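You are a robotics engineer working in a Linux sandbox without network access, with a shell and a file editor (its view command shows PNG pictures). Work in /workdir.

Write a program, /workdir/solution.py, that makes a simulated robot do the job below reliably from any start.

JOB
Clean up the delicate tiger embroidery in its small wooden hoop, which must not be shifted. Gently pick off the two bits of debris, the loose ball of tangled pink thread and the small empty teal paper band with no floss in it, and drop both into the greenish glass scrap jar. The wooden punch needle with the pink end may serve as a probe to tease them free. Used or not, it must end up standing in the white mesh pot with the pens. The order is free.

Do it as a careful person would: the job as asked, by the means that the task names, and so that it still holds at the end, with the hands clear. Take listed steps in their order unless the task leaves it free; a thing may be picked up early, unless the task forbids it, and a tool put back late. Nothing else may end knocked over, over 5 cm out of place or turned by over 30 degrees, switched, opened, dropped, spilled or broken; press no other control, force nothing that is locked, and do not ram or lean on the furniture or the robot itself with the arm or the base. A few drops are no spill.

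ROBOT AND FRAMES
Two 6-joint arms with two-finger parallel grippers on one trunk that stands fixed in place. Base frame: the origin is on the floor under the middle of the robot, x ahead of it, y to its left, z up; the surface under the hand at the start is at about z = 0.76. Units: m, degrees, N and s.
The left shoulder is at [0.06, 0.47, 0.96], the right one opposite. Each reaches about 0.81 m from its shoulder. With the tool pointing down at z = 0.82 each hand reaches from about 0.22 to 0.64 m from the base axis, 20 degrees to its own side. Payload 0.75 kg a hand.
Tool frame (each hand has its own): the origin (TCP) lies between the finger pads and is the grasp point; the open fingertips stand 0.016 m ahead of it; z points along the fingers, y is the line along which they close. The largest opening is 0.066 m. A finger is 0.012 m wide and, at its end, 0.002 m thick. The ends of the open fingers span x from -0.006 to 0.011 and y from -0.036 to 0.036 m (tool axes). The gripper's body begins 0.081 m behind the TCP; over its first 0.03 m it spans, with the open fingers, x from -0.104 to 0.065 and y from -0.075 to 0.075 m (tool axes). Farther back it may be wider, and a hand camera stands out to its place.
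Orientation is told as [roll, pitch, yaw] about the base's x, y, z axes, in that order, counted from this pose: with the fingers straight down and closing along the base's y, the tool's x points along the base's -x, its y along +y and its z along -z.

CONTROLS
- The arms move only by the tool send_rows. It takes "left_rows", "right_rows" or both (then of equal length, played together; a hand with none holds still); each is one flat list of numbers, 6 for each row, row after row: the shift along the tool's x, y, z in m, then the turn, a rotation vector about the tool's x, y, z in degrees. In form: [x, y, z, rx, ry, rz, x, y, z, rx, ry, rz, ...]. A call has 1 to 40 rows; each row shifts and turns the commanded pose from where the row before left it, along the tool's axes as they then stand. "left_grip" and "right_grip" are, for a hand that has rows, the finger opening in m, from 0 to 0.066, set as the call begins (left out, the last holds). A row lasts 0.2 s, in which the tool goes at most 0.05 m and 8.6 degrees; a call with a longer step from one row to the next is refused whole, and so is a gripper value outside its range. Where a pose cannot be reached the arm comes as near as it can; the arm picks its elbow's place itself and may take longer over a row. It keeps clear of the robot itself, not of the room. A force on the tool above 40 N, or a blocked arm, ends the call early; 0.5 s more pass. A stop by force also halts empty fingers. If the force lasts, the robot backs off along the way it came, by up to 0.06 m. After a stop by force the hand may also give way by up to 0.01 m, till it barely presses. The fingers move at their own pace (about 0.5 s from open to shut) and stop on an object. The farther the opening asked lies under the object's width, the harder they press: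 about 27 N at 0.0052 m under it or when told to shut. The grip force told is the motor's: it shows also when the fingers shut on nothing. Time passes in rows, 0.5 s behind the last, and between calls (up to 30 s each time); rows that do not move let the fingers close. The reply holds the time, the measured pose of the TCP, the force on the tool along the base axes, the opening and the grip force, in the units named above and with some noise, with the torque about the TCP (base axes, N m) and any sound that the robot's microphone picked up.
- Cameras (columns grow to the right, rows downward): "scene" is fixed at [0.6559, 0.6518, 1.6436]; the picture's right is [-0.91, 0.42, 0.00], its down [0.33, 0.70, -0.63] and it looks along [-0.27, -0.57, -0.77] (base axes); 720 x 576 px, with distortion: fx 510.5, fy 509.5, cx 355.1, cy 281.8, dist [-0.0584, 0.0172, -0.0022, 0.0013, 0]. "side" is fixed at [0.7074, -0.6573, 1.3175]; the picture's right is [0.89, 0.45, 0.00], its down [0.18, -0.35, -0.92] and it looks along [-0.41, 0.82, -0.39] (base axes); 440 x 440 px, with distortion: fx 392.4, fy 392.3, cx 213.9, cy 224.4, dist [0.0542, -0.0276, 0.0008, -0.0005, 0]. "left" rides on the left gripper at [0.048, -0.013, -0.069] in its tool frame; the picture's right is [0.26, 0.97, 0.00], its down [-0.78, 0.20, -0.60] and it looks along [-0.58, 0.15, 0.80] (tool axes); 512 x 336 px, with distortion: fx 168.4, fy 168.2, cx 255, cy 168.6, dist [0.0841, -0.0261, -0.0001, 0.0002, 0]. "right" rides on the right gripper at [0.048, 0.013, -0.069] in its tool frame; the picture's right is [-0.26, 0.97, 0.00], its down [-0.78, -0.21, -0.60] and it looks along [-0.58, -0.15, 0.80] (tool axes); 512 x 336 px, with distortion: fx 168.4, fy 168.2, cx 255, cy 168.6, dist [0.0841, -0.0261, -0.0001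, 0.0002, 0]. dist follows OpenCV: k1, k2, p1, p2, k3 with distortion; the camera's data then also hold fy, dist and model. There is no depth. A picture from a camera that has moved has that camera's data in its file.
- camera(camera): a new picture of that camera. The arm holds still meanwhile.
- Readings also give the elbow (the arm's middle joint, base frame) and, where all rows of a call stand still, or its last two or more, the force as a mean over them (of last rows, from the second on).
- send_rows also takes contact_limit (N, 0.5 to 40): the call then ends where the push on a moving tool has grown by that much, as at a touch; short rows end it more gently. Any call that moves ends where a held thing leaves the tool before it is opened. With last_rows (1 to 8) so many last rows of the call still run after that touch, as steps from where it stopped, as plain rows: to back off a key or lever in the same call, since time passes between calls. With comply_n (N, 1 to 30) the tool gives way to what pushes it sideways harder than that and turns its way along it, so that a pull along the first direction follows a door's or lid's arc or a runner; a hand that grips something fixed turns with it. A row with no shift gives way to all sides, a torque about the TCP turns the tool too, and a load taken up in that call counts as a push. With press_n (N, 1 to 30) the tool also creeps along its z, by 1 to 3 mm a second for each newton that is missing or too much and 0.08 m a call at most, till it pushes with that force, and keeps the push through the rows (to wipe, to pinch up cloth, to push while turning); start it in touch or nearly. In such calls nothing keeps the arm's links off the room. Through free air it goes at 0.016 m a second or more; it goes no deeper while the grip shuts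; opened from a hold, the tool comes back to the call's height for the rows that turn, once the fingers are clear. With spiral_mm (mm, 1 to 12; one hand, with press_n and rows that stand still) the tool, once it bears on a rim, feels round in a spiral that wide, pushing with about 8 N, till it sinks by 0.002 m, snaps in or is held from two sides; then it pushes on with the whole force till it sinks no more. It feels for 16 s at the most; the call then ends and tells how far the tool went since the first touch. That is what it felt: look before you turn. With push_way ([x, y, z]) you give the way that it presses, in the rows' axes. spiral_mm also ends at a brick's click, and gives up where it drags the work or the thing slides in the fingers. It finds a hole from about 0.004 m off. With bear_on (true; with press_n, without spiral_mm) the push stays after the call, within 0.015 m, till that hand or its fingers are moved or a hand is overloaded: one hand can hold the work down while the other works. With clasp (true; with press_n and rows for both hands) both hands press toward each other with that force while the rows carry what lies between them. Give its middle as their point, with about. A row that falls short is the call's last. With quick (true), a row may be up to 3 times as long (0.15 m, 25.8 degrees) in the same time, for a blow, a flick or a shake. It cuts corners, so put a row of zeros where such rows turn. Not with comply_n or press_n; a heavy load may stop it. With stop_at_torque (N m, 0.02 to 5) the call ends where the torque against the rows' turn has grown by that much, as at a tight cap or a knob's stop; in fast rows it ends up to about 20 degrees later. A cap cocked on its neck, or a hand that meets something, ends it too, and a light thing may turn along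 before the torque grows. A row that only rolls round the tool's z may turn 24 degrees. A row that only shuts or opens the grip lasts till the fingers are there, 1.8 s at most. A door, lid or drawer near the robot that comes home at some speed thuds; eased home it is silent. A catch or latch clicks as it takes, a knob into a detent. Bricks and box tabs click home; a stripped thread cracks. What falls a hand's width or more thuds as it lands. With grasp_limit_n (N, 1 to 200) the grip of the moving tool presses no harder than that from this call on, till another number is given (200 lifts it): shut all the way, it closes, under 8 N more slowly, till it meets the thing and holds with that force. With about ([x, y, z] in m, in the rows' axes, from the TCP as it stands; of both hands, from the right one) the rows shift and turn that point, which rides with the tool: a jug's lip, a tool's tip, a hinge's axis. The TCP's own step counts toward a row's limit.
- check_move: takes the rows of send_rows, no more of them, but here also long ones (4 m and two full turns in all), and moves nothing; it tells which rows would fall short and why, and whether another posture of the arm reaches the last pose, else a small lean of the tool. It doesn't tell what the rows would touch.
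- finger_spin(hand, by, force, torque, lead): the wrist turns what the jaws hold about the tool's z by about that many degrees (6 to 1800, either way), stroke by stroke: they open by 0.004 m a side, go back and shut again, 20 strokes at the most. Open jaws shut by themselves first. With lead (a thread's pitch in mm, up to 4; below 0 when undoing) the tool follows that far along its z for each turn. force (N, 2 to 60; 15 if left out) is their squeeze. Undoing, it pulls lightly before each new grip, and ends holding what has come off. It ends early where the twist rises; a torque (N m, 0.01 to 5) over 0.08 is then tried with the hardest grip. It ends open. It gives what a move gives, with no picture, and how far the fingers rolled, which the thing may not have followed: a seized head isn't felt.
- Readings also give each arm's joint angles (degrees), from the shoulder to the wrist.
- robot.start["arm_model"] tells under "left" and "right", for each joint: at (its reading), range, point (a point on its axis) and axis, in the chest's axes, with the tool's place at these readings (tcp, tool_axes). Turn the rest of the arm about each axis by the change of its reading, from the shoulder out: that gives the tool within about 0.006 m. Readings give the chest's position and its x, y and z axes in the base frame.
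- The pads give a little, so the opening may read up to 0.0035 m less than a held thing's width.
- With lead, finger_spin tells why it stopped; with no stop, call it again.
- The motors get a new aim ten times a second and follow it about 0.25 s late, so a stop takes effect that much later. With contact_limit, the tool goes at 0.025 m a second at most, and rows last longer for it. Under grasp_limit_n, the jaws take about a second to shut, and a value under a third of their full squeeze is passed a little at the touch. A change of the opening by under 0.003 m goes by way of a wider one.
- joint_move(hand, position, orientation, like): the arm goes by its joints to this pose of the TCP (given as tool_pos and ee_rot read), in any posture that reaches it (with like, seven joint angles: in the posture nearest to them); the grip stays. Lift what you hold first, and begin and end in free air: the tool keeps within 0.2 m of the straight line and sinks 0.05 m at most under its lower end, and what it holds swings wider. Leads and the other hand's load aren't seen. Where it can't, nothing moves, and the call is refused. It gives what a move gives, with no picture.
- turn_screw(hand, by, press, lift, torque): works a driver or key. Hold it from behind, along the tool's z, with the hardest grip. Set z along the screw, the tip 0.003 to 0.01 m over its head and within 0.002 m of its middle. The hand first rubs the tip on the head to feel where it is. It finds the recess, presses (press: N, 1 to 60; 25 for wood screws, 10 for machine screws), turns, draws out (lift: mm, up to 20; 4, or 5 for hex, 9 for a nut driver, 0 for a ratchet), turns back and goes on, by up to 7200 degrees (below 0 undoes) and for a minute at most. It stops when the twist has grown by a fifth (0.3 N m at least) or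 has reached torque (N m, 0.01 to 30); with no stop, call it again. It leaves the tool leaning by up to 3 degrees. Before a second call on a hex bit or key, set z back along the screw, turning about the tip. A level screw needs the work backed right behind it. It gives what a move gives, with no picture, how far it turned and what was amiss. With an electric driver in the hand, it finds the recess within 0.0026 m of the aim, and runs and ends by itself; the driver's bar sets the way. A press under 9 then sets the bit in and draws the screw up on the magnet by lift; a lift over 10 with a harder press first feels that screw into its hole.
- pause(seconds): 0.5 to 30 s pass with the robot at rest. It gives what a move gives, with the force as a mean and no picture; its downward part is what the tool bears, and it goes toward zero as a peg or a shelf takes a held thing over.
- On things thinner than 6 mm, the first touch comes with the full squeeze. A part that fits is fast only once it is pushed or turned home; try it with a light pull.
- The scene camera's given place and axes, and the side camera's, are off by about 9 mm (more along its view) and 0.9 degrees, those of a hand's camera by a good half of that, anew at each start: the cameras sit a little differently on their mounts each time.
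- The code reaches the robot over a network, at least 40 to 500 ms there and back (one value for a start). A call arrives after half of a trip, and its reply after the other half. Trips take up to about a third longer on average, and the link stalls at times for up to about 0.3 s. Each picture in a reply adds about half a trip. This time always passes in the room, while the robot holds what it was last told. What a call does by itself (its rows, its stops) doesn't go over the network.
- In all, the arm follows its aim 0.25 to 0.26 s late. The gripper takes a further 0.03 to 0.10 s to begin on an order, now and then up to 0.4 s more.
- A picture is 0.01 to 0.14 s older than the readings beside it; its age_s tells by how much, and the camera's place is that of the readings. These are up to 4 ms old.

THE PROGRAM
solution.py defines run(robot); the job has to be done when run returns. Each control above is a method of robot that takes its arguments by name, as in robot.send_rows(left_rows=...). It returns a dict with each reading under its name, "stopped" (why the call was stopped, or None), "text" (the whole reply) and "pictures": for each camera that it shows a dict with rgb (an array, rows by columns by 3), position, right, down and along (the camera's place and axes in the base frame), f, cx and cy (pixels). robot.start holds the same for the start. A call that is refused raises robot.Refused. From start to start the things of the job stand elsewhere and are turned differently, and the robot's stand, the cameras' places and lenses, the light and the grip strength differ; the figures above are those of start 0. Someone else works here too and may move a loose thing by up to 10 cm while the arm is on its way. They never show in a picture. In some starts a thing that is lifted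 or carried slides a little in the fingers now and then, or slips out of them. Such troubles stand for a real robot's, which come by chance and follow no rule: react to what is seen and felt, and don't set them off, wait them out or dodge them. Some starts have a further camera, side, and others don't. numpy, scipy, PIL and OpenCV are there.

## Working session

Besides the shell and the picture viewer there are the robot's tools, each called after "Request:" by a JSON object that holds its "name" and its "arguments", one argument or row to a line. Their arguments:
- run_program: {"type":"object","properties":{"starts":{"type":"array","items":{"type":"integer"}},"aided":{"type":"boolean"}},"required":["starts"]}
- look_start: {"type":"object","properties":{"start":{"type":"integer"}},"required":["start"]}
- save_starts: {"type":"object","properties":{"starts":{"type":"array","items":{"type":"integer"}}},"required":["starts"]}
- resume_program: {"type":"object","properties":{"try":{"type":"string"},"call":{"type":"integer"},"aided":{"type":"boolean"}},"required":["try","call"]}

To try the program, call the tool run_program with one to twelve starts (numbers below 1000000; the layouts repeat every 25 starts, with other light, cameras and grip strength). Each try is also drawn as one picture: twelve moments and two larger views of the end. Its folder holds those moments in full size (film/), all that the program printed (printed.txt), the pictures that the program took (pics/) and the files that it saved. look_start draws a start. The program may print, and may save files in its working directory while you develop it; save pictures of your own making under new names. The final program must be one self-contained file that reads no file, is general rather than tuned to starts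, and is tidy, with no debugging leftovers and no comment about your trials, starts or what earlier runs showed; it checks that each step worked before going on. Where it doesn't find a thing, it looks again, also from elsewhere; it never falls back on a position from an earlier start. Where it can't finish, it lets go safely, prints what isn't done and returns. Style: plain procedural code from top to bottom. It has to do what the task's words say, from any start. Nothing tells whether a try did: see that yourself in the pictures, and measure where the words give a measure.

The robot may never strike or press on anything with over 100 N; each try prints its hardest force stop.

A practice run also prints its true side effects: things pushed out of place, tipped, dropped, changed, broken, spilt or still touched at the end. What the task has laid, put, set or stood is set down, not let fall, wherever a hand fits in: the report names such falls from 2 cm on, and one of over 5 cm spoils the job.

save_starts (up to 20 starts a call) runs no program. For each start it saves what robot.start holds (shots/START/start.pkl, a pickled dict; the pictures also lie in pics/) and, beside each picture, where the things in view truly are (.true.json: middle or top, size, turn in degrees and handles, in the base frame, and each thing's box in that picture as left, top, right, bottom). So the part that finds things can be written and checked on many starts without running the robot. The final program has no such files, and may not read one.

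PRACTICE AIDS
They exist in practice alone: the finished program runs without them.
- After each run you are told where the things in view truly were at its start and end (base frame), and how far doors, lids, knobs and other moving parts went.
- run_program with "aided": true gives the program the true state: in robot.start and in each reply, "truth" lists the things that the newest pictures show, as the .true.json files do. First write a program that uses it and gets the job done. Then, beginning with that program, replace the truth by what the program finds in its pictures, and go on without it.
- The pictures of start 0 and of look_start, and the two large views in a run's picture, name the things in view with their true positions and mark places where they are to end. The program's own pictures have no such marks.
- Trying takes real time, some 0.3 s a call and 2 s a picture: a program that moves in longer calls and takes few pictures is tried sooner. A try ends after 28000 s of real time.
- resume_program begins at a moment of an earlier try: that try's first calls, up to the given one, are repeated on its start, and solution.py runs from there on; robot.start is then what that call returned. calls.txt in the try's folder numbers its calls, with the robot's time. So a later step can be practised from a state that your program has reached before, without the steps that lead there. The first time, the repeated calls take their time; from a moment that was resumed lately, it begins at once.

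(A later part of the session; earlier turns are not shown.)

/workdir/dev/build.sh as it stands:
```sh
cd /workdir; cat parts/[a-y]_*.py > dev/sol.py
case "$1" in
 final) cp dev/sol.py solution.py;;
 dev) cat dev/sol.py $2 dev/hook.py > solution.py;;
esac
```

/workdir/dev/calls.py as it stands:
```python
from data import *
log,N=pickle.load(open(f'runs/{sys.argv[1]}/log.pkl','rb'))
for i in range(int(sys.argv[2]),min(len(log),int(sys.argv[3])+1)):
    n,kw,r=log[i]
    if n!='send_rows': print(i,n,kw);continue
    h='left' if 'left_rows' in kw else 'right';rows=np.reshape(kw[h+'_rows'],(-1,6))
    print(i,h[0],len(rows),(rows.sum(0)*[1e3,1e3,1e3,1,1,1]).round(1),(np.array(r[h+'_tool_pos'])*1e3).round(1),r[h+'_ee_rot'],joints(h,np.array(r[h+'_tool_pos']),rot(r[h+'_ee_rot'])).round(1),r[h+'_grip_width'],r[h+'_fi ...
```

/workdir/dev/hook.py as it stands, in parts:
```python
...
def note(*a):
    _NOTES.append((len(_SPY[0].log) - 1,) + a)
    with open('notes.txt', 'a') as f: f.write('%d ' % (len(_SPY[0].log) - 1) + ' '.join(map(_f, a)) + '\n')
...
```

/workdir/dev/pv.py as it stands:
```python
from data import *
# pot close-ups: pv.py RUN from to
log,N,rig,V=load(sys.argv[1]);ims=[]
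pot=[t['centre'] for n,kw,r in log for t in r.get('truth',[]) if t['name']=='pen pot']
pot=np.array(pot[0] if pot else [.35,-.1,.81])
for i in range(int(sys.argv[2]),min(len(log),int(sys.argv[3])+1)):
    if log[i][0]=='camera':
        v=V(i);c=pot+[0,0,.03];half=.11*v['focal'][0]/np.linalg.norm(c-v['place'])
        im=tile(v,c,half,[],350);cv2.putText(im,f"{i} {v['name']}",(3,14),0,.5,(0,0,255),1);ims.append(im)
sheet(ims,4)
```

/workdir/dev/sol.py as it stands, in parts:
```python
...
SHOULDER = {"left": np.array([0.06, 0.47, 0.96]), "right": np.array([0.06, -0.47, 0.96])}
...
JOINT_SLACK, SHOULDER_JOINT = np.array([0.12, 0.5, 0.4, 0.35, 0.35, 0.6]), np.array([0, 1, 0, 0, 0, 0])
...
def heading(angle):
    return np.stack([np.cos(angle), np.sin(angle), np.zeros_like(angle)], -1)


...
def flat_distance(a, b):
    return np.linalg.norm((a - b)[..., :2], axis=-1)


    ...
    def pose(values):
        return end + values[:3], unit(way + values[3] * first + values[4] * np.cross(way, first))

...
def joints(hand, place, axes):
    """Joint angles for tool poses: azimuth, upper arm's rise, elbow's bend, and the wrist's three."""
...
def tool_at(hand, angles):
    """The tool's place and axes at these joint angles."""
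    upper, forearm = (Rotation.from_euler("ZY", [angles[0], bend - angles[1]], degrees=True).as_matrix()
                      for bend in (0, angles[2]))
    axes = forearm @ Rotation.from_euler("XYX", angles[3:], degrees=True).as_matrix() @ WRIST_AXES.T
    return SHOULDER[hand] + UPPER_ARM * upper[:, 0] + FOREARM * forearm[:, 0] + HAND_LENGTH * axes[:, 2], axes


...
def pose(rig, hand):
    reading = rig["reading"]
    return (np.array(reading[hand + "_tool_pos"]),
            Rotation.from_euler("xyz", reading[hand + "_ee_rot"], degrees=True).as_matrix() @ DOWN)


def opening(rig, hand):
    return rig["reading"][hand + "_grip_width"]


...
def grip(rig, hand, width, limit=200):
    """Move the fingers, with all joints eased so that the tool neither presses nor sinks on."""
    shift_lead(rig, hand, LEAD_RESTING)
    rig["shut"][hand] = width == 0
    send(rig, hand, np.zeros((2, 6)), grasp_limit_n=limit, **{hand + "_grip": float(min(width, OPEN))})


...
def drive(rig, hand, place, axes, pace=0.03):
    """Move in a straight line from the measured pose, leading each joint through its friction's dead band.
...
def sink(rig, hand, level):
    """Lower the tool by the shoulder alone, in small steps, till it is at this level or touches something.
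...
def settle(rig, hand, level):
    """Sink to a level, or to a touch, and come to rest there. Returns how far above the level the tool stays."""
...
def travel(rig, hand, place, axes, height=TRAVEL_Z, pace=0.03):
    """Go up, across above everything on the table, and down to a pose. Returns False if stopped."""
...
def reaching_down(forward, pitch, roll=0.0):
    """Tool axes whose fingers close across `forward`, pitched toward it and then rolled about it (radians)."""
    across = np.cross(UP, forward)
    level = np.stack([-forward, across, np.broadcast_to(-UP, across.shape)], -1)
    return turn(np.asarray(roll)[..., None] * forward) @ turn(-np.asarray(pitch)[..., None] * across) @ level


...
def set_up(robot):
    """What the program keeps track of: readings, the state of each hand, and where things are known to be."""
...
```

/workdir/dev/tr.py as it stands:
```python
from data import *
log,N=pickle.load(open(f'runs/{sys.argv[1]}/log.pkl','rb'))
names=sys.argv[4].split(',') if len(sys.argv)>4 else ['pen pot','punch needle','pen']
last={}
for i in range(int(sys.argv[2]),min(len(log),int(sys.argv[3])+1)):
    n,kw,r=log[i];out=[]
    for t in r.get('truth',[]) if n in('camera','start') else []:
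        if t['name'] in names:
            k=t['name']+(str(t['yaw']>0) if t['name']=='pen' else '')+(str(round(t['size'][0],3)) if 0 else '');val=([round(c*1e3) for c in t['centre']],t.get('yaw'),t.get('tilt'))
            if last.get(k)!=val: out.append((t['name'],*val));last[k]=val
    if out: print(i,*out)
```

Request:
{"name": "run_program", "arguments": {
  "starts": [10,20,21,22,23,24],
  "aided": true
}}

```text
start 10: the program ran to its end; ended at 294 s after 207 calls; force stops 0; side effects: none; picture: runs/037_start10/film.png
truly, at the start (base frame, m): thread tangle middle [0.654, 0.37, 0.781], turned 67.0 degrees; scrap jar middle [0.468, 0.221, 0.803], turned 10.0 degrees; empty skein band middle [0.646, 0.33, 0.775], turned -90.0 degrees; punch needle middle [0.414, 0.02, 0.769], turned -90.0 degrees; pen pot middle [0.35, -0.1, 0.809], turned -90.0 degrees; tiger embroidery hoop middle [0.664, 0.352, 0.767], turned -90.0 degrees; pen middle [0.343, -0.09, 0.823], turned 71.0 degrees; pen middle [0.35, -0.107, 0.823], turned -109.0 degrees; thread tangle middle [0.457, 0.234, 0.772], turned 10.0 degrees; thread tangle middle [0.485, 0.224, 0.772], turned 10.0 degrees; parked thread middle [0.645, 0.399, 0.773]; linen cloth middle [0.636, 0.384, 0.764]; parked thread middle [0.695, 0.331, 0.772]; practice hoop middle [0.59, -0.048, 0.765], turned -70.0 degrees; butter floss skein middle [0.692, 0.504, 0.766], turned -90.0 degrees; hoop thumb screw middle [0.721, 0.376, 0.769], turned to -0.0 degrees (shut -360.0, open 360.0)
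truly, at the end (base frame, m): thread tangle middle [0.462, 0.202, 0.775], turned -153.0 degrees; scrap jar middle [0.468, 0.221, 0.803], turned 10.0 degrees; empty skein band middle [0.467, 0.222, 0.78], turned -136.0 degrees; punch needle middle [0.37, -0.111, 0.827], turned -115.0 degrees; pen pot middle [0.35, -0.1, 0.809], turned -90.0 degrees; tiger embroidery hoop middle [0.662, 0.352, 0.767], turned -90.0 degrees; winder crank middle [0.534, -0.43, 0.823], turned to 0.0 degrees (shut 0.0, open 360.0); winder chuck middle [0.565, -0.33, 0.806], turned to 0.0 degrees (shut 0.0, open 360.0); thread tangle middle [0.457, 0.234, 0.772], turned 10.0 degrees; thread tangle middle [0.486, 0.224, 0.772], turned 10.0 degrees; floss cone middle [0.565, -0.22, 0.824], turned -90.0 degrees; parked thread middle [0.639, 0.396, 0.773]; pen middle [0.35, -0.107, 0.823], turned -109.0 degrees; linen cloth middle [0.634, 0.384, 0.764]; pen middle [0.343, -0.09, 0.823], turned 71.0 degrees
truly, parts that move: hoop thumb screw turns from -360 (shut) to 360 (open) degrees: -0 at the start, -0 to -0 on the way, 0 at the end; winder crank turns from 0 (shut) to 360 (open) degrees: 0 at the start, 0 to 0 on the way, 0 at the end; winder chuck turns from 0 (shut) to 360 (open) degrees: 0 at the start, 0 to 0 on the way, 0 at the end; practice hoop screw turns from -360 (shut) to 0 (open) degrees: 0 at the start, 0 to 0 on the way, 0 at the end
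Done.

start 20: the program ran to its end; ended at 287 s after 197 calls; force stops 0; side effects: none; picture: runs/037_start20/film.png
truly, at the start (base frame, m): thread tangle middle [0.654, 0.37, 0.781], turned 67.0 degrees; scrap jar middle [0.275, 0.107, 0.803], turned -156.0 degrees; empty skein band middle [0.646, 0.329, 0.775], turned -90.0 degrees; punch needle middle [0.414, 0.02, 0.769], turned -90.0 degrees; pen pot middle [0.35, -0.1, 0.809], turned -90.0 degrees; tiger embroidery hoop middle [0.664, 0.351, 0.767], turned -90.0 degrees; pen middle [0.343, -0.09, 0.823], turned 71.0 degrees; pen middle [0.35, -0.107, 0.823], turned -109.0 degrees; thread tangle middle [0.289, 0.097, 0.772], turned -156.0 degrees; thread tangle middle [0.259, 0.1, 0.772], turned -156.0 degrees; practice hoop middle [0.59, -0.048, 0.765], turned -70.0 degrees; floss cone middle [0.565, -0.22, 0.824], turned -90.0 degrees
truly, at the end (base frame, m): scrap jar middle [0.275, 0.107, 0.803], turned -156.0 degrees; empty skein band middle [0.281, 0.105, 0.782], turned -118.0 degrees; punch needle middle [0.363, -0.107, 0.82], turned -84.0 degrees; pen pot middle [0.35, -0.1, 0.809], turned -90.0 degrees; tiger embroidery hoop middle [0.664, 0.351, 0.767], turned -90.0 degrees; winder crank middle [0.534, -0.43, 0.823], turned to 0.0 degrees (shut 0.0, open 360.0); winder chuck middle [0.565, -0.33, 0.806], turned to 0.0 degrees (shut 0.0, open 360.0); floss cone middle [0.565, -0.22, 0.824], turned -90.0 degrees; pen middle [0.349, -0.106, 0.823], turned -112.0 degrees; pen middle [0.342, -0.09, 0.823], turned 73.0 degrees; linen cloth middle [0.636, 0.384, 0.764]
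truly, parts that move: winder crank turns from 0 (shut) to 360 (open) degrees: 0 at the start, 0 to 0 on the way, 0 at the end; winder chuck turns from 0 (shut) to 360 (open) degrees: 0 at the start, 0 to 0 on the way, 0 at the end; hoop thumb screw turns from -360 (shut) to 360 (open) degrees: -0 at the start, -0 to -0 on the way, 0 at the end; practice hoop screw turns from -360 (shut) to 0 (open) degrees: 0 at the start, 0 to 0 on the way, 0 at the end
Done.

start 21: the program did not end by itself; ended at 47 s after 35 calls; force stops 0; side effects: the physics blew up; tangle pink is still touched; picture: runs/037_start21/film.png
truly, at the start (base frame, m): thread tangle middle [0.654, 0.32, 0.781], turned 67.0 degrees; scrap jar middle [0.396, 0.175, 0.803], turned -12.0 degrees; empty skein band middle [0.646, 0.28, 0.775], turned -90.0 degrees; punch needle middle [0.414, -0.03, 0.769], turned -90.0 degrees; pen pot middle [0.35, -0.15, 0.809], turned -90.0 degrees; tiger embroidery hoop middle [0.664, 0.302, 0.767], turned -90.0 degrees; pen middle [0.343, -0.14, 0.823], turned 71.0 degrees; pen middle [0.35, -0.157, 0.823], turned -109.0 degrees; thread tangle middle [0.413, 0.172, 0.772], turned -12.0 degrees; thread tangle middle [0.391, 0.191, 0.772], turned -12.0 degrees; practice hoop middle [0.59, -0.098, 0.765], turned -70.0 degrees; floss cone middle [0.565, -0.27, 0.824], turned -90.0 degrees
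truly, parts that move: winder crank turns from 0 (shut) to 360 (open) degrees: 0 at the start, 0 to 0 on the way, 0 at the end; winder chuck turns from 0 (shut) to 360 (open) degrees: 0 at the start, 0 to 0 on the way, 0 at the end; hoop thumb screw turns from -360 (shut) to 360 (open) degrees: -0 at the start, -0 to -0 on the way, 0 at the end
  STOP 35 stopped in row 1: the simulation cannot go on; the commanded pose is now the measured one

start 22: the program ran to its end; ended at 317 s after 203 calls; force stops 0; side effects: none; picture: runs/037_start22/film.png
truly, at the start (base frame, m): thread tangle middle [0.654, 0.37, 0.781], turned 67.0 degrees; scrap jar middle [0.498, 0.15, 0.803], turned 82.0 degrees; empty skein band middle [0.646, 0.329, 0.775], turned -90.0 degrees; punch needle middle [0.414, 0.02, 0.769], turned -90.0 degrees; pen pot middle [0.35, -0.1, 0.809], turned -90.0 degrees; tiger embroidery hoop middle [0.664, 0.351, 0.767], turned -90.0 degrees; pen middle [0.343, -0.09, 0.823], turned 71.0 degrees; pen middle [0.35, -0.107, 0.823], turned -109.0 degrees; thread tangle middle [0.482, 0.143, 0.772], turned 82.0 degrees; thread tangle middle [0.5, 0.167, 0.772], turned 82.0 degrees; linen cloth middle [0.636, 0.384, 0.764]; practice hoop middle [0.59, -0.048, 0.765], turned -70.0 degrees; floss cone middle [0.565, -0.22, 0.824], turned -90.0 degrees
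truly, at the end (base frame, m): thread tangle middle [0.515, 0.141, 0.774], turned 42.0 degrees; scrap jar middle [0.498, 0.15, 0.803], turned 82.0 degrees; empty skein band middle [0.5, 0.146, 0.78], turned -131.0 degrees; punch needle middle [0.371, -0.108, 0.827], turned -115.0 degrees; pen pot middle [0.35, -0.1, 0.809], turned -90.0 degrees; tiger embroidery hoop middle [0.66, 0.352, 0.767], turned -90.0 degrees; winder crank middle [0.534, -0.43, 0.823], turned to 0.0 degrees (shut 0.0, open 360.0); winder chuck middle [0.565, -0.33, 0.806], turned to 0.0 degrees (shut 0.0, open 360.0); floss cone middle [0.565, -0.22, 0.824], turned -90.0 degrees; pen middle [0.35, -0.107, 0.823], turned -109.0 degrees; linen cloth middle [0.632, 0.384, 0.764]; parked thread middle [0.644, 0.396, 0.773]; pen middle [0.343, -0.09, 0.823], turned 71.0 degrees; thread tangle middle [0.501, 0.169, 0.772], turned 83.0 degrees
truly, parts that move: winder crank turns from 0 (shut) to 360 (open) degrees: 0 at the start, 0 to 0 on the way, 0 at the end; winder chuck turns from 0 (shut) to 360 (open) degrees: 0 at the start, 0 to 0 on the way, 0 at the end; hoop thumb screw turns from -360 (shut) to 360 (open) degrees: -0 at the start, -0 to -0 on the way, 0 at the end; practice hoop screw turns from -360 (shut) to 0 (open) degrees: 0 at the start, 0 to 0 on the way, 0 at the end
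Done.

start 23: the program ran to its end; ended at 372 s after 199 calls; force stops 0; side effects: none; picture: runs/037_start23/film.png
truly, at the start (base frame, m): thread tangle middle [0.654, 0.37, 0.781], turned 67.0 degrees; scrap jar middle [0.348, 0.254, 0.803], turned 145.0 degrees; empty skein band middle [0.646, 0.33, 0.775], turned -90.0 degrees; punch needle middle [0.414, 0.02, 0.769], turned -90.0 degrees; pen pot middle [0.35, -0.1, 0.809], turned -90.0 degrees; tiger embroidery hoop middle [0.664, 0.352, 0.767], turned -90.0 degrees; pen middle [0.343, -0.09, 0.823], turned 71.0 degrees; pen middle [0.35, -0.107, 0.823], turned -109.0 degrees; thread tangle middle [0.334, 0.264, 0.772], turned 145.0 degrees; thread tangle middle [0.347, 0.237, 0.772], turned 145.0 degrees; floss cone middle [0.565, -0.22, 0.824], turned -90.0 degrees; practice hoop middle [0.59, -0.048, 0.765], turned -70.0 degrees
truly, at the end (base frame, m): thread tangle middle [0.366, 0.248, 0.775], turned -4.0 degrees; scrap jar middle [0.348, 0.254, 0.803], turned 145.0 degrees; empty skein band middle [0.351, 0.259, 0.775], turned -170.0 degrees; punch needle middle [0.371, -0.108, 0.827], turned -120.0 degrees; pen pot middle [0.35, -0.1, 0.809], turned -90.0 degrees; tiger embroidery hoop middle [0.662, 0.352, 0.767], turned -90.0 degrees; winder crank middle [0.534, -0.43, 0.823], turned to 0.0 degrees (shut 0.0, open 360.0); thread tangle middle [0.334, 0.264, 0.772], turned 145.0 degrees; thread tangle middle [0.346, 0.237, 0.772], turned 145.0 degrees; winder chuck middle [0.565, -0.33, 0.806], turned to 0.0 degrees (shut 0.0, open 360.0); floss cone middle [0.565, -0.22, 0.824], turned -90.0 degrees; parked thread middle [0.635, 0.395, 0.774]; pen middle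 [0.35, -0.107, 0.823], turned -109.0 degrees; parked thread middle [0.64, 0.396, 0.773]; parked thread middle [0.637, 0.387, 0.772]; linen cloth middle [0.635, 0.384, 0.764]
truly, parts that move: winder crank turns from 0 (shut) to 360 (open) degrees: 0 at the start, 0 to 0 on the way, 0 at the end; winder chuck turns from 0 (shut) to 360 (open) degrees: 0 at the start, 0 to 0 on the way, 0 at the end; hoop thumb screw turns from -360 (shut) to 360 (open) degrees: -0 at the start, -0 to -0 on the way, 0 at the end; practice hoop screw turns from -360 (shut) to 0 (open) degrees: 0 at the start, 0 to 0 on the way, 0 at the end
Done.

start 24: the program ran to its end; ended at 312 s after 201 calls; force stops 0; side effects: none; picture: runs/037_start24/film.png
truly, at the start (base frame, m): thread tangle middle [0.654, 0.37, 0.781], turned 67.0 degrees; scrap jar middle [0.395, 0.153, 0.803], turned -51.0 degrees; empty skein band middle [0.646, 0.33, 0.775], turned -90.0 degrees; punch needle middle [0.414, 0.02, 0.769], turned -90.0 degrees; pen pot middle [0.35, -0.1, 0.809], turned -90.0 degrees; tiger embroidery hoop middle [0.664, 0.352, 0.767], turned -90.0 degrees; pen middle [0.343, -0.09, 0.823], turned 71.0 degrees; pen middle [0.35, -0.107, 0.823], turned -109.0 degrees; thread tangle middle [0.406, 0.14, 0.772], turned -51.0 degrees; thread tangle middle [0.401, 0.169, 0.772], turned -51.0 degrees; practice hoop middle [0.59, -0.048, 0.765], turned -70.0 degrees; floss cone middle [0.565, -0.22, 0.824], turned -90.0 degrees
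truly, at the end (base frame, m): thread tangle middle [0.374, 0.152, 0.777], turned 79.0 degrees; scrap jar middle [0.395, 0.153, 0.803], turned -51.0 degrees; empty skein band middle [0.386, 0.14, 0.767], turned -101.0 degrees; punch needle middle [0.369, -0.113, 0.827], turned -122.0 degrees; pen pot middle [0.35, -0.1, 0.809], turned -90.0 degrees; tiger embroidery hoop middle [0.659, 0.353, 0.767], turned -90.0 degrees; winder crank middle [0.534, -0.43, 0.823], turned to 0.0 degrees (shut 0.0, open 360.0); winder chuck middle [0.565, -0.33, 0.806], turned to 0.0 degrees (shut 0.0, open 360.0); floss cone middle [0.565, -0.22, 0.824], turned -90.0 degrees; thread tangle middle [0.402, 0.17, 0.772], turned -52.0 degrees; parked thread middle [0.634, 0.388, 0.773]; pen middle [0.35, -0.107, 0.823], turned -109.0 degrees; parked thread middle [0.639, 0.397, 0.773]; parked thread middle [0.642, 0.4, 0.773]; linen cloth middle [0.632, 0.385, 0.764]; pen middle [0.343, -0.09, 0.823], turned 71.0 degrees
truly, parts that move: winder crank turns from 0 (shut) to 360 (open) degrees: 0 at the start, 0 to 0 on the way, 0 at the end; winder chuck turns from 0 (shut) to 360 (open) degrees: 0 at the start, 0 to 0 on the way, 0 at the end; hoop thumb screw turns from -360 (shut) to 360 (open) degrees: -0 at the start, -0 to -0 on the way, -0 at the end; practice hoop screw turns from -360 (shut) to 0 (open) degrees: 0 at the start, 0 to 0 on the way, 0 at the end
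Done.
```

```bash
cd /workdir && python3 dev/rep.py 037
```

```text
start10 thread top 11 | e5.7 e0.1 tangle[3] gap 3.1 w 22.6 lift(tilt 0.4 miss 0) jar:218 e-2.2 band[4] gap 0.6 w 25.9 lift(tilt 0.5 miss 0) jar:249 
     left e1.5 needle[4] w 17.9 held [-7.4 10.6] slope -1 plan [12. -6.] gap 5.9 free 7.9 [-20.   6.] r0.83 st132/2.6 r0.86 st108/1.3 r0.84 st48/1.5 in [ 0.4  0.6 -0.1] stand 0.64
start20 thread top 10 | e-0.4 tangle[3] gap 2.6 w 20.6 lift(tilt 0.3 miss 0) jar:142 e-0.7 band[3] gap 2.2 w 26.0 lift(tilt 0.5 miss 0) jar:301 
     left e0.5 needle[3] w 17.1 held [-7.5  9.5] slope -1 plan [12. -3.] gap 7.6 free 8.1 [-15.   6.] r0.77 st127/10.2 r0.83 st103/4.2 r0.77 st51/1.5 in [ 0.1  0.1 -0.9] stand 0.55
start21 thread top 10 | e-0.1 tangle[3] gap 2.2 w 20.4
start22 thread top 10 | e1.6 tangle[3] gap 4.4 w 20.6 lift(tilt 0.4 miss 0) jar:228 e0.9 band[3] gap 3.9 w 25.7 lift(tilt 0.3 miss 0) jar:384 
     left e-0.3 needle[4] w 17.9 held [-5.9 12.5] slope -7 plan [12. -6.] gap 6.6 free 7.2 [-20.   6.] r0.71 st142/39.3 r0.80 st109/1.7 r0.84 st50/2.2 in [ 0.1 -0.4 -0.9] stand 0.89
start23 thread top 11 | e1.1 tangle[3] gap 3.1 w 19.3 lift(tilt 0.3 miss 0) jar:210 e0.0 band[3] gap 2.6 w 25.8 lift(tilt 0.7 miss 0) jar:241 
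     left e2.1 e1.0 needle[3] w 17.3 held [-9.  10.5] slope -0 plan [12. -6.] gap 6.6 free 7.5 [-20.   6.] r0.80 st135/6.1 r0.77 st104/2.8 r0.83 st50/3.1 in [ 0.7 -0.   0.7] stand 0.73
start24 thread top 10 | e1.5 tangle[3] gap 1.2 w 22.1 lift(tilt 0.3 miss 0) jar:1 jar:173 e0.7 band[3] gap 4.4 w 26.0 lift(tilt 0.7 miss 0) jar:295 
     left e3.4 e0.6 needle[4] w 17.5 held [-9.5 11.1] slope 0 plan [12. -9.] gap 4.1 free 6.7 [-25.   6.] r0.71 st141/17.8 r0.71 st103/2.5 r0.77 st52/1.5 in [-0.1 -0.2  0.3] stand 0.64
```

```bash
cd /workdir && for s in 10 22 23 24; do echo == $s; python3 dev/tr.py 037_start$s 0 130 "tiger embroidery hoop" | cut -c1-100; grep "down\|shut" runs/037_start$s/notes.txt | head -4| cut -c1-150; done; cat runs/037_start21/notes.txt | cut -c1-170; python3 dev/calls.py 037_start21 30 35 | cut -c1-200; python3 dev/tr.py 037_start20 150 200
```

```text
== 10
0 ('tiger embroidery hoop', [664, 352, 767], -90.0, 0)
38 ('tiger embroidery hoop', [662, 352, 767], -90.0, 0)
35 down thread tangle 0.002645 [0.0003 0.0018 0.0002] [-3.779 19.86 35.28 -18.69 68.6 68.89]
36 shut thread tangle 0.003145 0.0226
101 down paper band 0.0007992 [0 0.0026 -0.0022] [-14.96 22.62 40.3 5.724 63.7 -36.65]
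102 shut paper band 0.0005992 0.0259
== 22
0 ('tiger embroidery hoop', [664, 351, 767], -90.0, 0)
37 ('tiger embroidery hoop', [660, 352, 767], -90.0, 0)
34 down thread tangle 0.004066 [0.0001 -0.0029 0.0016] [-6.079 21.07 37 -13.82 66.15 61.54]
35 shut thread tangle 0.004366 0.0206
93 down paper band 0.003929 [0.0012 -0.0001 0.001] [-16.45 25.15 44.83 8.688 58.53 -43.58]
94 shut paper band 0.003929 0.0257
== 23
0 ('tiger embroidery hoop', [664, 352, 767], -90.0, 0)
34 ('tiger embroidery hoop', [662, 352, 767], -90.0, 0)
31 down thread tangle 0.003642 [0.001 -0.002 0.0011] [-2.834 19.47 35.03 -22.04 69.16 70.59]
32 shut thread tangle 0.003142 0.0193
91 down paper band 0.003048 [0.001 -0.0008 0] [-15.53 23.13 41.32 7.221 62.2 -42.92]
92 shut paper band 0.002648 0.0258
== 24
0 ('tiger embroidery hoop', [664, 352, 767], -90.0, 0)
93 ('tiger embroidery hoop', [659, 353, 767], -90.0, 0)
32 down thread tangle 0.004022 [0.0008 -0.0023 0.0015] [-3.008 18.12 31.61 -21.54 71.66 69.61]
33 shut thread tangle 0.001222 0.0221
90 down paper band 0.003719 [0.0011 0.0014 0.0008] [-14.07 22.16 38.72 3.087 64.53 -38.34]
91 shut paper band 0.004419 0.026
18 off 0.065 0.06051 [-0.0119 0.0026 0] [-0.2 -22.2 -70.5] [-7.964 23.16 31.61 -20.72 72.22 67.34]
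20 off 0.024 0.02544 [0.0005 0.0005 0] [-0.7 -22.8 -70.5] [-7.768 19.65 31.61 -21.98 69.26 69.15]
28 off 0.024 0.007606 [-0.0002 0.0012 0] [-2.3 -21.6 -69.9] [-7.771 18.06 31.61 -21.54 69.49 68.96]
33 eased True -9.434e-05
33 down thread tangle 0.002406 [0.0011 -0.0002 -0.0001] [-7.803 17.31 31.61 -21.74 69.23 68.88]
34 shut thread tangle 0.002206 0.0204
30 l 2 [ 1.4 -0.6  2.7  0.2  0.1 -0.1] [655.7 318.6 794.3] [-2.6, -21.7, -69.7] [ -7.8  17.6  31.6 -21.8  69.2  69. ] 0.038 0.0 [-4.2, 0.3, 3.8] 
31 l 2 [ 0.8 -0.3  1.4  0.1  0.1 -0.1] [655.7 318.5 794.1] [-2.6, -21.7, -69.7] [ -7.8  17.6  31.6 -21.8  69.2  69. ] 0.038 0.0 [-0.3, 1.0, 3.6] 
32 l 2 [ 0.7 -0.3  1.3  0.1  0.1 -0. ] [654.7 319.  790.6] [-3.0, -21.4, -69.5] [ -7.8  17.3  31.6 -21.7  69.3  68.9] 0.038 0.0 [-27.4, 4.3, 3.6] 
33 l 2 [-4.6  1.8 -8.6 -0.7 -0.4  0.3] [655.5 318.5 791.1] [-2.9, -21.5, -69.5] [ -7.8  17.3  31.6 -21.7  69.2  68.9] 0.038 0.1 [16.3, -1.8, 0.1] 
34 l 2 [0. 0. 0. 0. 0. 0.] [655.8 318.4 790.9] [-2.9, -21.6, -69.4] [ -7.8  17.3  31.6 -21.8  69.1  68.9] 0.0204 5.4 [14.7, -1.5, 0.0] 
35 l 7 [ -9.6  -0.2 -23.3  -0.5  -0.3   0.3] [654.3 318.7 790.7] [-3.2, -21.4, -69.3] [ -7.8  17.3  31.6 -21.7  69.5  68.7] 0.0187 3.7 [19.5, -4.0, -7.9] stopped in row 1: the simulation cannot go on;
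150 ('punch needle', [414, 20, 769], -90.0, 89) ('pen pot', [350, -100, 809], -90.0, 0) ('pen', [343, -90, 823], 71.0, 111) ('pen', [350, -107, 823], -109.0, 123)
161 ('punch needle', [381, -118, 962], -103.0, 6)
163 ('punch needle', [382, -117, 961], -103.0, 6)
168 ('punch needle', [380, -106, 937], -103.0, 6)
170 ('punch needle', [380, -105, 938], -103.0, 6)
175 ('punch needle', [375, -106, 888], -103.0, 6)
177 ('punch needle', [375, -106, 886], -103.0, 6)
192 ('punch needle', [363, -107, 820], -84.0, 30) ('pen', [349, -106, 823], -112.0, 124) ('pen', [342, -90, 823], 73.0, 109)
```

View /workdir/runs/037_start21/film.png

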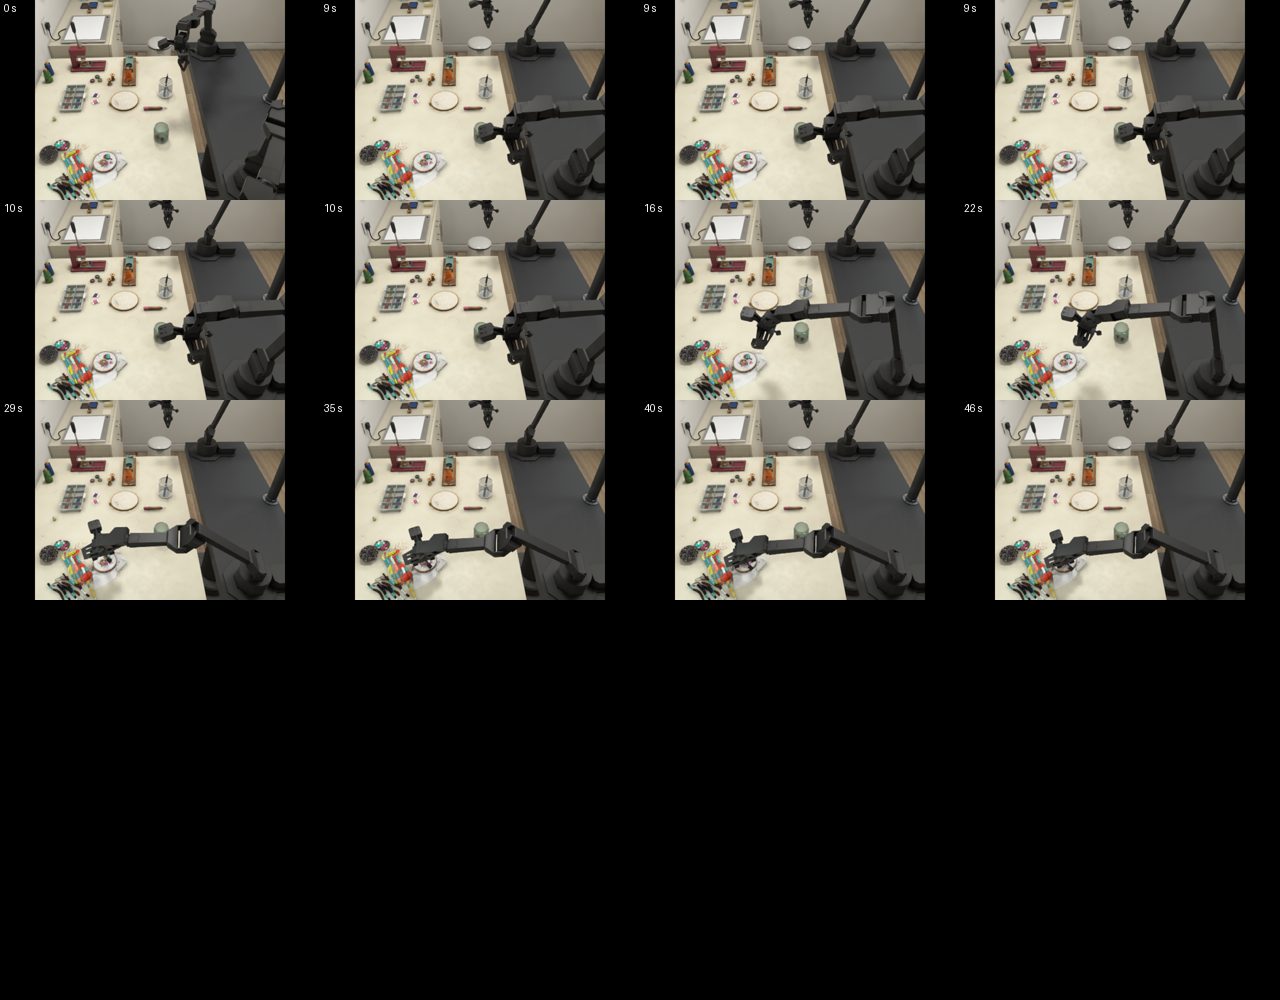

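```bash
cd /workdir && grep -n "lift" runs/037_start22/notes.txt | head -8 | cut -c1-60; cat > dev/m1.py <<'E'
def run(robot):
    rig = set_up(robot); h = "left"; rig["shut"][h] = True
    def tr():
        r = robot.camera(camera="left")
        return [(t['centre'], t.get('tilt')) for t in r['truth'] if t['name'] in ('thread tangle',) and t['centre'][1] > .25]
    def rise(d):
        a = joints(h, *pose(rig, h)); drive(rig, h, *tool_at(h, a + SHOULDER_JOINT * np.degrees(d / flat_distance(pose(rig, h)[0], SHOULDER[h]))), 0.004)
    ax = reaching_down(heading(np.radians(-68.)), np.radians(18))
    travel(rig, h, np.array([.55, .30, .80]), ax)
    sink(rig, h, 0.76); z0 = pose(rig, h)[0][2]; note('touch', z0, tr())
    rng = np.random.default_rng(1)
    for k in range(45):
        grip(rig, h, 0.036)
        rise(0.012); g = rng.uniform(0, 0.006); settle(rig, h, z0 + g)
        grip(rig, h, 0.0, 6); note(k, pose(rig, h)[0][2] - z0, opening(rig, h), tr() if k % 5 == 0 else '')
        if opening(rig, h) < .005: break
        rise(0.012); sink(rig, h, z0 + g - 0.001)
E
sh dev/build.sh dev dev/m1.py
```

```text
7:37 lift 0.0065 ([-0.0037 0.0006 0.0004] 0.08832 0.6667)
8:39 lift 0.0272 ([-0.0024 -0.0001 0.0006] 0.1663 0.7333)
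9:41 lift 0.042 ([-0.0014 -0.0001 0.0008] 0.3701 0.8)
10:43 lift 0.0497 ([-0.0014 0.0004 0.0009] 0.1811 0.8111)
11:45 lift 0.0685 ([-0.0003 -0.0007 0.0011] 0.2544 0.8889)
12:47 lift 0.0786 ([0.0003 -0 0.001] 0.165 0.9222)
13:49 lift 0.091 ([0.0008 -0.0002 0.001] 0.2148 0.9111)
22:96 lift 0.007 ([0.0004 0.0007 0.0009] 0.1708 0.6333)
```

Request:
{"name": "resume_program", "arguments": {
  "try": "037_start22",
  "call": 48,
  "aided": true
}}

```text
start 22: the program ran to its end; ended at 1176 s after 929 calls; force stops 1, the hardest at 40 N; side effects: none; picture: runs/038_start22/film.png
truly, at the start (base frame, m): thread tangle middle [0.654, 0.37, 0.781], turned 67.0 degrees; scrap jar middle [0.498, 0.15, 0.803], turned 82.0 degrees; empty skein band middle [0.646, 0.329, 0.775], turned -90.0 degrees; punch needle middle [0.414, 0.02, 0.769], turned -90.0 degrees; pen pot middle [0.35, -0.1, 0.809], turned -90.0 degrees; tiger embroidery hoop middle [0.664, 0.351, 0.767], turned -90.0 degrees; pen middle [0.343, -0.09, 0.823], turned 71.0 degrees; pen middle [0.35, -0.107, 0.823], turned -109.0 degrees; thread tangle middle [0.482, 0.143, 0.772], turned 82.0 degrees; thread tangle middle [0.5, 0.167, 0.772], turned 82.0 degrees; linen cloth middle [0.636, 0.384, 0.764]; practice hoop middle [0.59, -0.048, 0.765], turned -70.0 degrees; floss cone middle [0.565, -0.22, 0.824], turned -90.0 degrees
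truly, at the end (base frame, m): thread tangle middle [0.535, 0.313, 0.768], turned 20.0 degrees; scrap jar middle [0.498, 0.15, 0.803], turned 82.0 degrees; empty skein band middle [0.644, 0.329, 0.775], turned -89.0 degrees; punch needle middle [0.414, 0.02, 0.769], turned -90.0 degrees; pen pot middle [0.35, -0.1, 0.809], turned -90.0 degrees; tiger embroidery hoop middle [0.662, 0.352, 0.767], turned -89.0 degrees; thread offcut middle [0.574, 0.357, 0.763]; parked thread middle [0.626, 0.303, 0.772]; parked thread middle [0.628, 0.3, 0.772]; parked thread middle [0.63, 0.3, 0.772]; parked thread middle [0.602, 0.367, 0.771]; linen cloth middle [0.634, 0.384, 0.764]; parked thread middle [0.642, 0.388, 0.774]; thread tangle middle [0.5, 0.167, 0.772], turned 82.0 degrees; parked thread middle [0.64, 0.397, 0.773]; parked thread middle [0.644, 0.395, 0.773]
truly, parts that move: winder crank turns from 0 (shut) to 360 (open) degrees: 0 at the start, 0 to 0 on the way, 0 at the end; winder chuck turns from 0 (shut) to 360 (open) degrees: 0 at the start, 0 to 0 on the way, 0 at the end; hoop thumb screw turns from -360 (shut) to 360 (open) degrees: -0 at the start, -0 to -0 on the way, 0 at the end
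```

```bash
cd /workdir && grep -v "eased" runs/038*/notes.txt | cut -c1-100 | awk '{printf "%s | ", $0} END {print ""}'
```

```text
15 touch -0.006584 10.2 0.0193 | 16 touch 0.7793 (([0.54 0.305 0.769] 170)) | 33 0 0.0041 0.0218 (([0.542 0.305 0.769] 179)) | 67 1 0.0065 0.0217  | 96 2 0.0016 0.0222  | 109 touch -0.003116 8.7 0.001235 | 114 3 0.0065 0.0222  | 141 4 0.0029 0.0212  | 155 touch -0.003689 9.3 0.001129 | 169 5 0.0034 0.0207 (([0.54 0.302 0.769] 180)) | 202 6 0.0047 0.0209  | 226 7 0.0036 0.0205  | 241 touch -0.004371 9.6 0.001145 | 254 8 0.0035 0.0204  | 278 9 0.0006 0.0204  | 305 10 0.0035 0.0221 (([0.541 0.301 0.769] 177)) | 325 11 0.0041 0.0203  | 349 12 0.0024 0.0218  | 374 13 0.0061 0.0205  | 400 14 0.0006 0.0209  | 423 15 0.002 0.0219 (([0.54 0.301 0.77] 176)) | 445 16 0.0014 0.0219  | 468 17 0.004 0.0204  | 481 touch -0.004782 9 0.001381 | 495 18 0.0009 0.0202  | 517 19 0.0023 0.0192  | 541 20 0.006 0.0204 (([0.539 0.305 0.769] 179)) | 554 touch -0.004079 9.2 0.001298 | 567 21 0.0029 0.0199  | 580 touch -0.004616 9.3 0.001418 | 595 22 0.0033 0.02  | 622 23 0.008 0.0196  | 636 touch -0.003574 8.6 0.001716 | 648 24 0.007 0.0196  | 661 touch -0.003706 8.6 0.00163 | 675 25 0.0036 0.02 (([0.538 0.303 0.769] 179)) | 697 26 0.0044 0.0194  | 723 27 0.0022 0.0196  | 743 28 0.0019 0.0196  | 757 touch -0.003512 10.1 0.001036 | 762 29 0.0065 0.0205  | 786 30 0.0046 0.0197 (([0.538 0.302 0.769] 178)) | 799 touch -0.003501 8.6 0.001804 | 812 31 0.0015 0.0197  | 824 touch -0.002363 9.1 0.001005 | 838 32 0.0053 0.0205  | 851 touch -0.002371 9.6 0.001559 | 867 33 0.0059 0.0201  | 882 touch -0.003194 9 0.00124 | 894 34 0.0056 0.0168  | 907 touch -0.003611 8.8 0.001522 | 926 35 0.0074 0.0004 (([0.535 0.313 0.768] 180)) | 
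```

```bash
cd /workdir && grep " in \| stage\| plan" runs/037_start20/notes.txt | cut -c1-160; python3 dev/calls.py 037_start20 178 191 | cut -c1-200; for s in 10 22 23 24; do python3 dev/tr.py 037_start$s 185 210 "punch needle" | tail -1; done; python3 dev/pv.py 037_start20 172 197
```

```text
65 in jar thread tangle 142 0.9087 [-0.0341 0.0367 0.2411]
120 in jar paper band 301 0.8794 [-0.0334 0.0376 0.2438]
156 in hand {end:[-0.0075 -0 0.0095] way:[0.9999 0 -0.014]}
156 plan (0.01098 [0.012 -0.003 0.012] 0.007633 0.008091 [-15 6] 10.35)
165 stage [0.125 0.105 0.05] 0.1266 0.01017 [0.0132 -0.0116 0.1256] [-76.38 31.84 47.94 93.52 61.22 -106]
172 stage [0.105 0.05] 0.1026 0.004231 [0.0122 0.0011 0.102] [-76.23 32.72 54.22 96.58 61.77 -112.6]
179 stage [0.05] 0.05113 0.001517 [0.0065 -0.0016 0.0507] [-76.81 28.01 55.66 99.39 63.27 -120.8]
185 in [0.0001 0.0001 -0.0009] [1.435 0.2504 -0.2398]
178 camera {'camera': 'scene'}
179 camera {'camera': 'side'}
180 l 8 [26.  -0.2 -1.8  0.   0.1  0.4] [ 371.5 -101.9  926.2] [-26.5, -85.0, 11.9] [ -77.2   25.8   56.   100.5   64.1 -123.8] 0.0171 29.9 [2.0, -1.2, 4.3] 
181 l 7 [20.4  0.5 -1.1 -0.   0.3  0.9] [ 368.8 -100.3  901.9] [-8.1, -84.9, -6.6] [ -77.4   23.6   56.4  101.1   64.4 -124.9] 0.0171 30.5 [-1.0, 11.8, 6.0] 
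182 l 2 [-1.5 -0.7  1.2  0.1  0.1 -0.3] [ 369.  -101.9  903.5] [-9.8, -85.0, -4.9] [ -77.4   23.4   55.8  101.    64.4 -124.6] 0.0171 30.1 [-3.0, 18.3, 6.6] 
183 l 2 [ 2.7  0.3  0.1 -0.   0.1  0.2] [ 368.9 -101.7  901.8] [-10.7, -84.8, -3.9] [ -77.4   23.2   55.7  100.8   64.4 -124.7] 0.0171 29.9 [-1.8, 5.3, 4.3] 
184 l 2 [ 1.9  0.2  0.1 -0.   0.1  0.2] [ 368.7 -102.1  902.3] [-13.7, -84.9, -1.0] [ -77.5   23.2   55.7  101.    64.4 -125. ] 0.0171 30.1 [-0.7, 1.6, 4.1] 
185 l 2 [ 2.1  0.2  0.1 -0.   0.1  0.2] [ 368.7 -101.4  896.9] [-3.4, -84.7, -11.4] [ -77.4   22.9   55.9  101.    64.3 -124.6] 0.0171 30.3 [-3.2, 18.5, 5.4] 
186 l 2 [-9.8 -0.9 -0.5  0.1 -0.4 -0.8] [ 368.8 -101.3  896.8] [-2.3, -84.7, -12.4] [ -77.4   22.8   55.8  101.    64.3 -124.4] 0.0171 30.1 [-0.8, 4.8, -0.8] 
187 l 2 [0. 0. 0. 0. 0. 0.] [ 368.8 -101.3  896.9] [-2.9, -84.6, -11.8] [ -77.4   22.9   55.8  100.8   64.3 -124.4] 0.0262 0.1 [-1.8, 5.1, -0.7] 
188 l 13 [-22.1   0.6 -53.1  -0.1  -0.2  -0.7] [320.9 -88.1 911.3] [2.1, -84.4, -16.8] [ -82.3   28.5   64.3   98.8   68.6 -126.1] 0.0262 0.0 [3.6, -18.2, -10.1] 
189 l 11 [-121.8   -3.4  -11.5    0.5   -0.    -0.4] [ 320.1  -88.7 1032.9] [-3.4, -84.6, -11.4] [ -82.4   40.6   61.6   93.    67.2 -110.9] 0.0262 0.0 [0.0, -0.9, -7.7] 
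190 l 28 [ 34.3 529.7 128.8  -8.5  84.   26. ] [ 319.3  472.  1051.3] [-1.4, -0.6, -0.1] [  1.5  98.  100.2  -1.4  87.2   1.7] 0.0262 0.1 [11.6, -1.4, 1.7] 
191 r 4 [-2.4 -0.9  1.  -0.1  0.1 -0.3] [ 442.1 -209.4 1000.9] [6.2, -34.0, 132.7] [  22.2   46.2   49.    30.   104.7 -109.2] 0.0665 0.0 [-7.1, -3.3, -1.6] 
202 ('punch needle', [370, -111, 827], -115.0, 11)
198 ('punch needle', [371, -108, 827], -115.0, 9)
194 ('punch needle', [371, -108, 827], -120.0, 10)
196 ('punch needle', [369, -113, 827], -122.0, 9)
```

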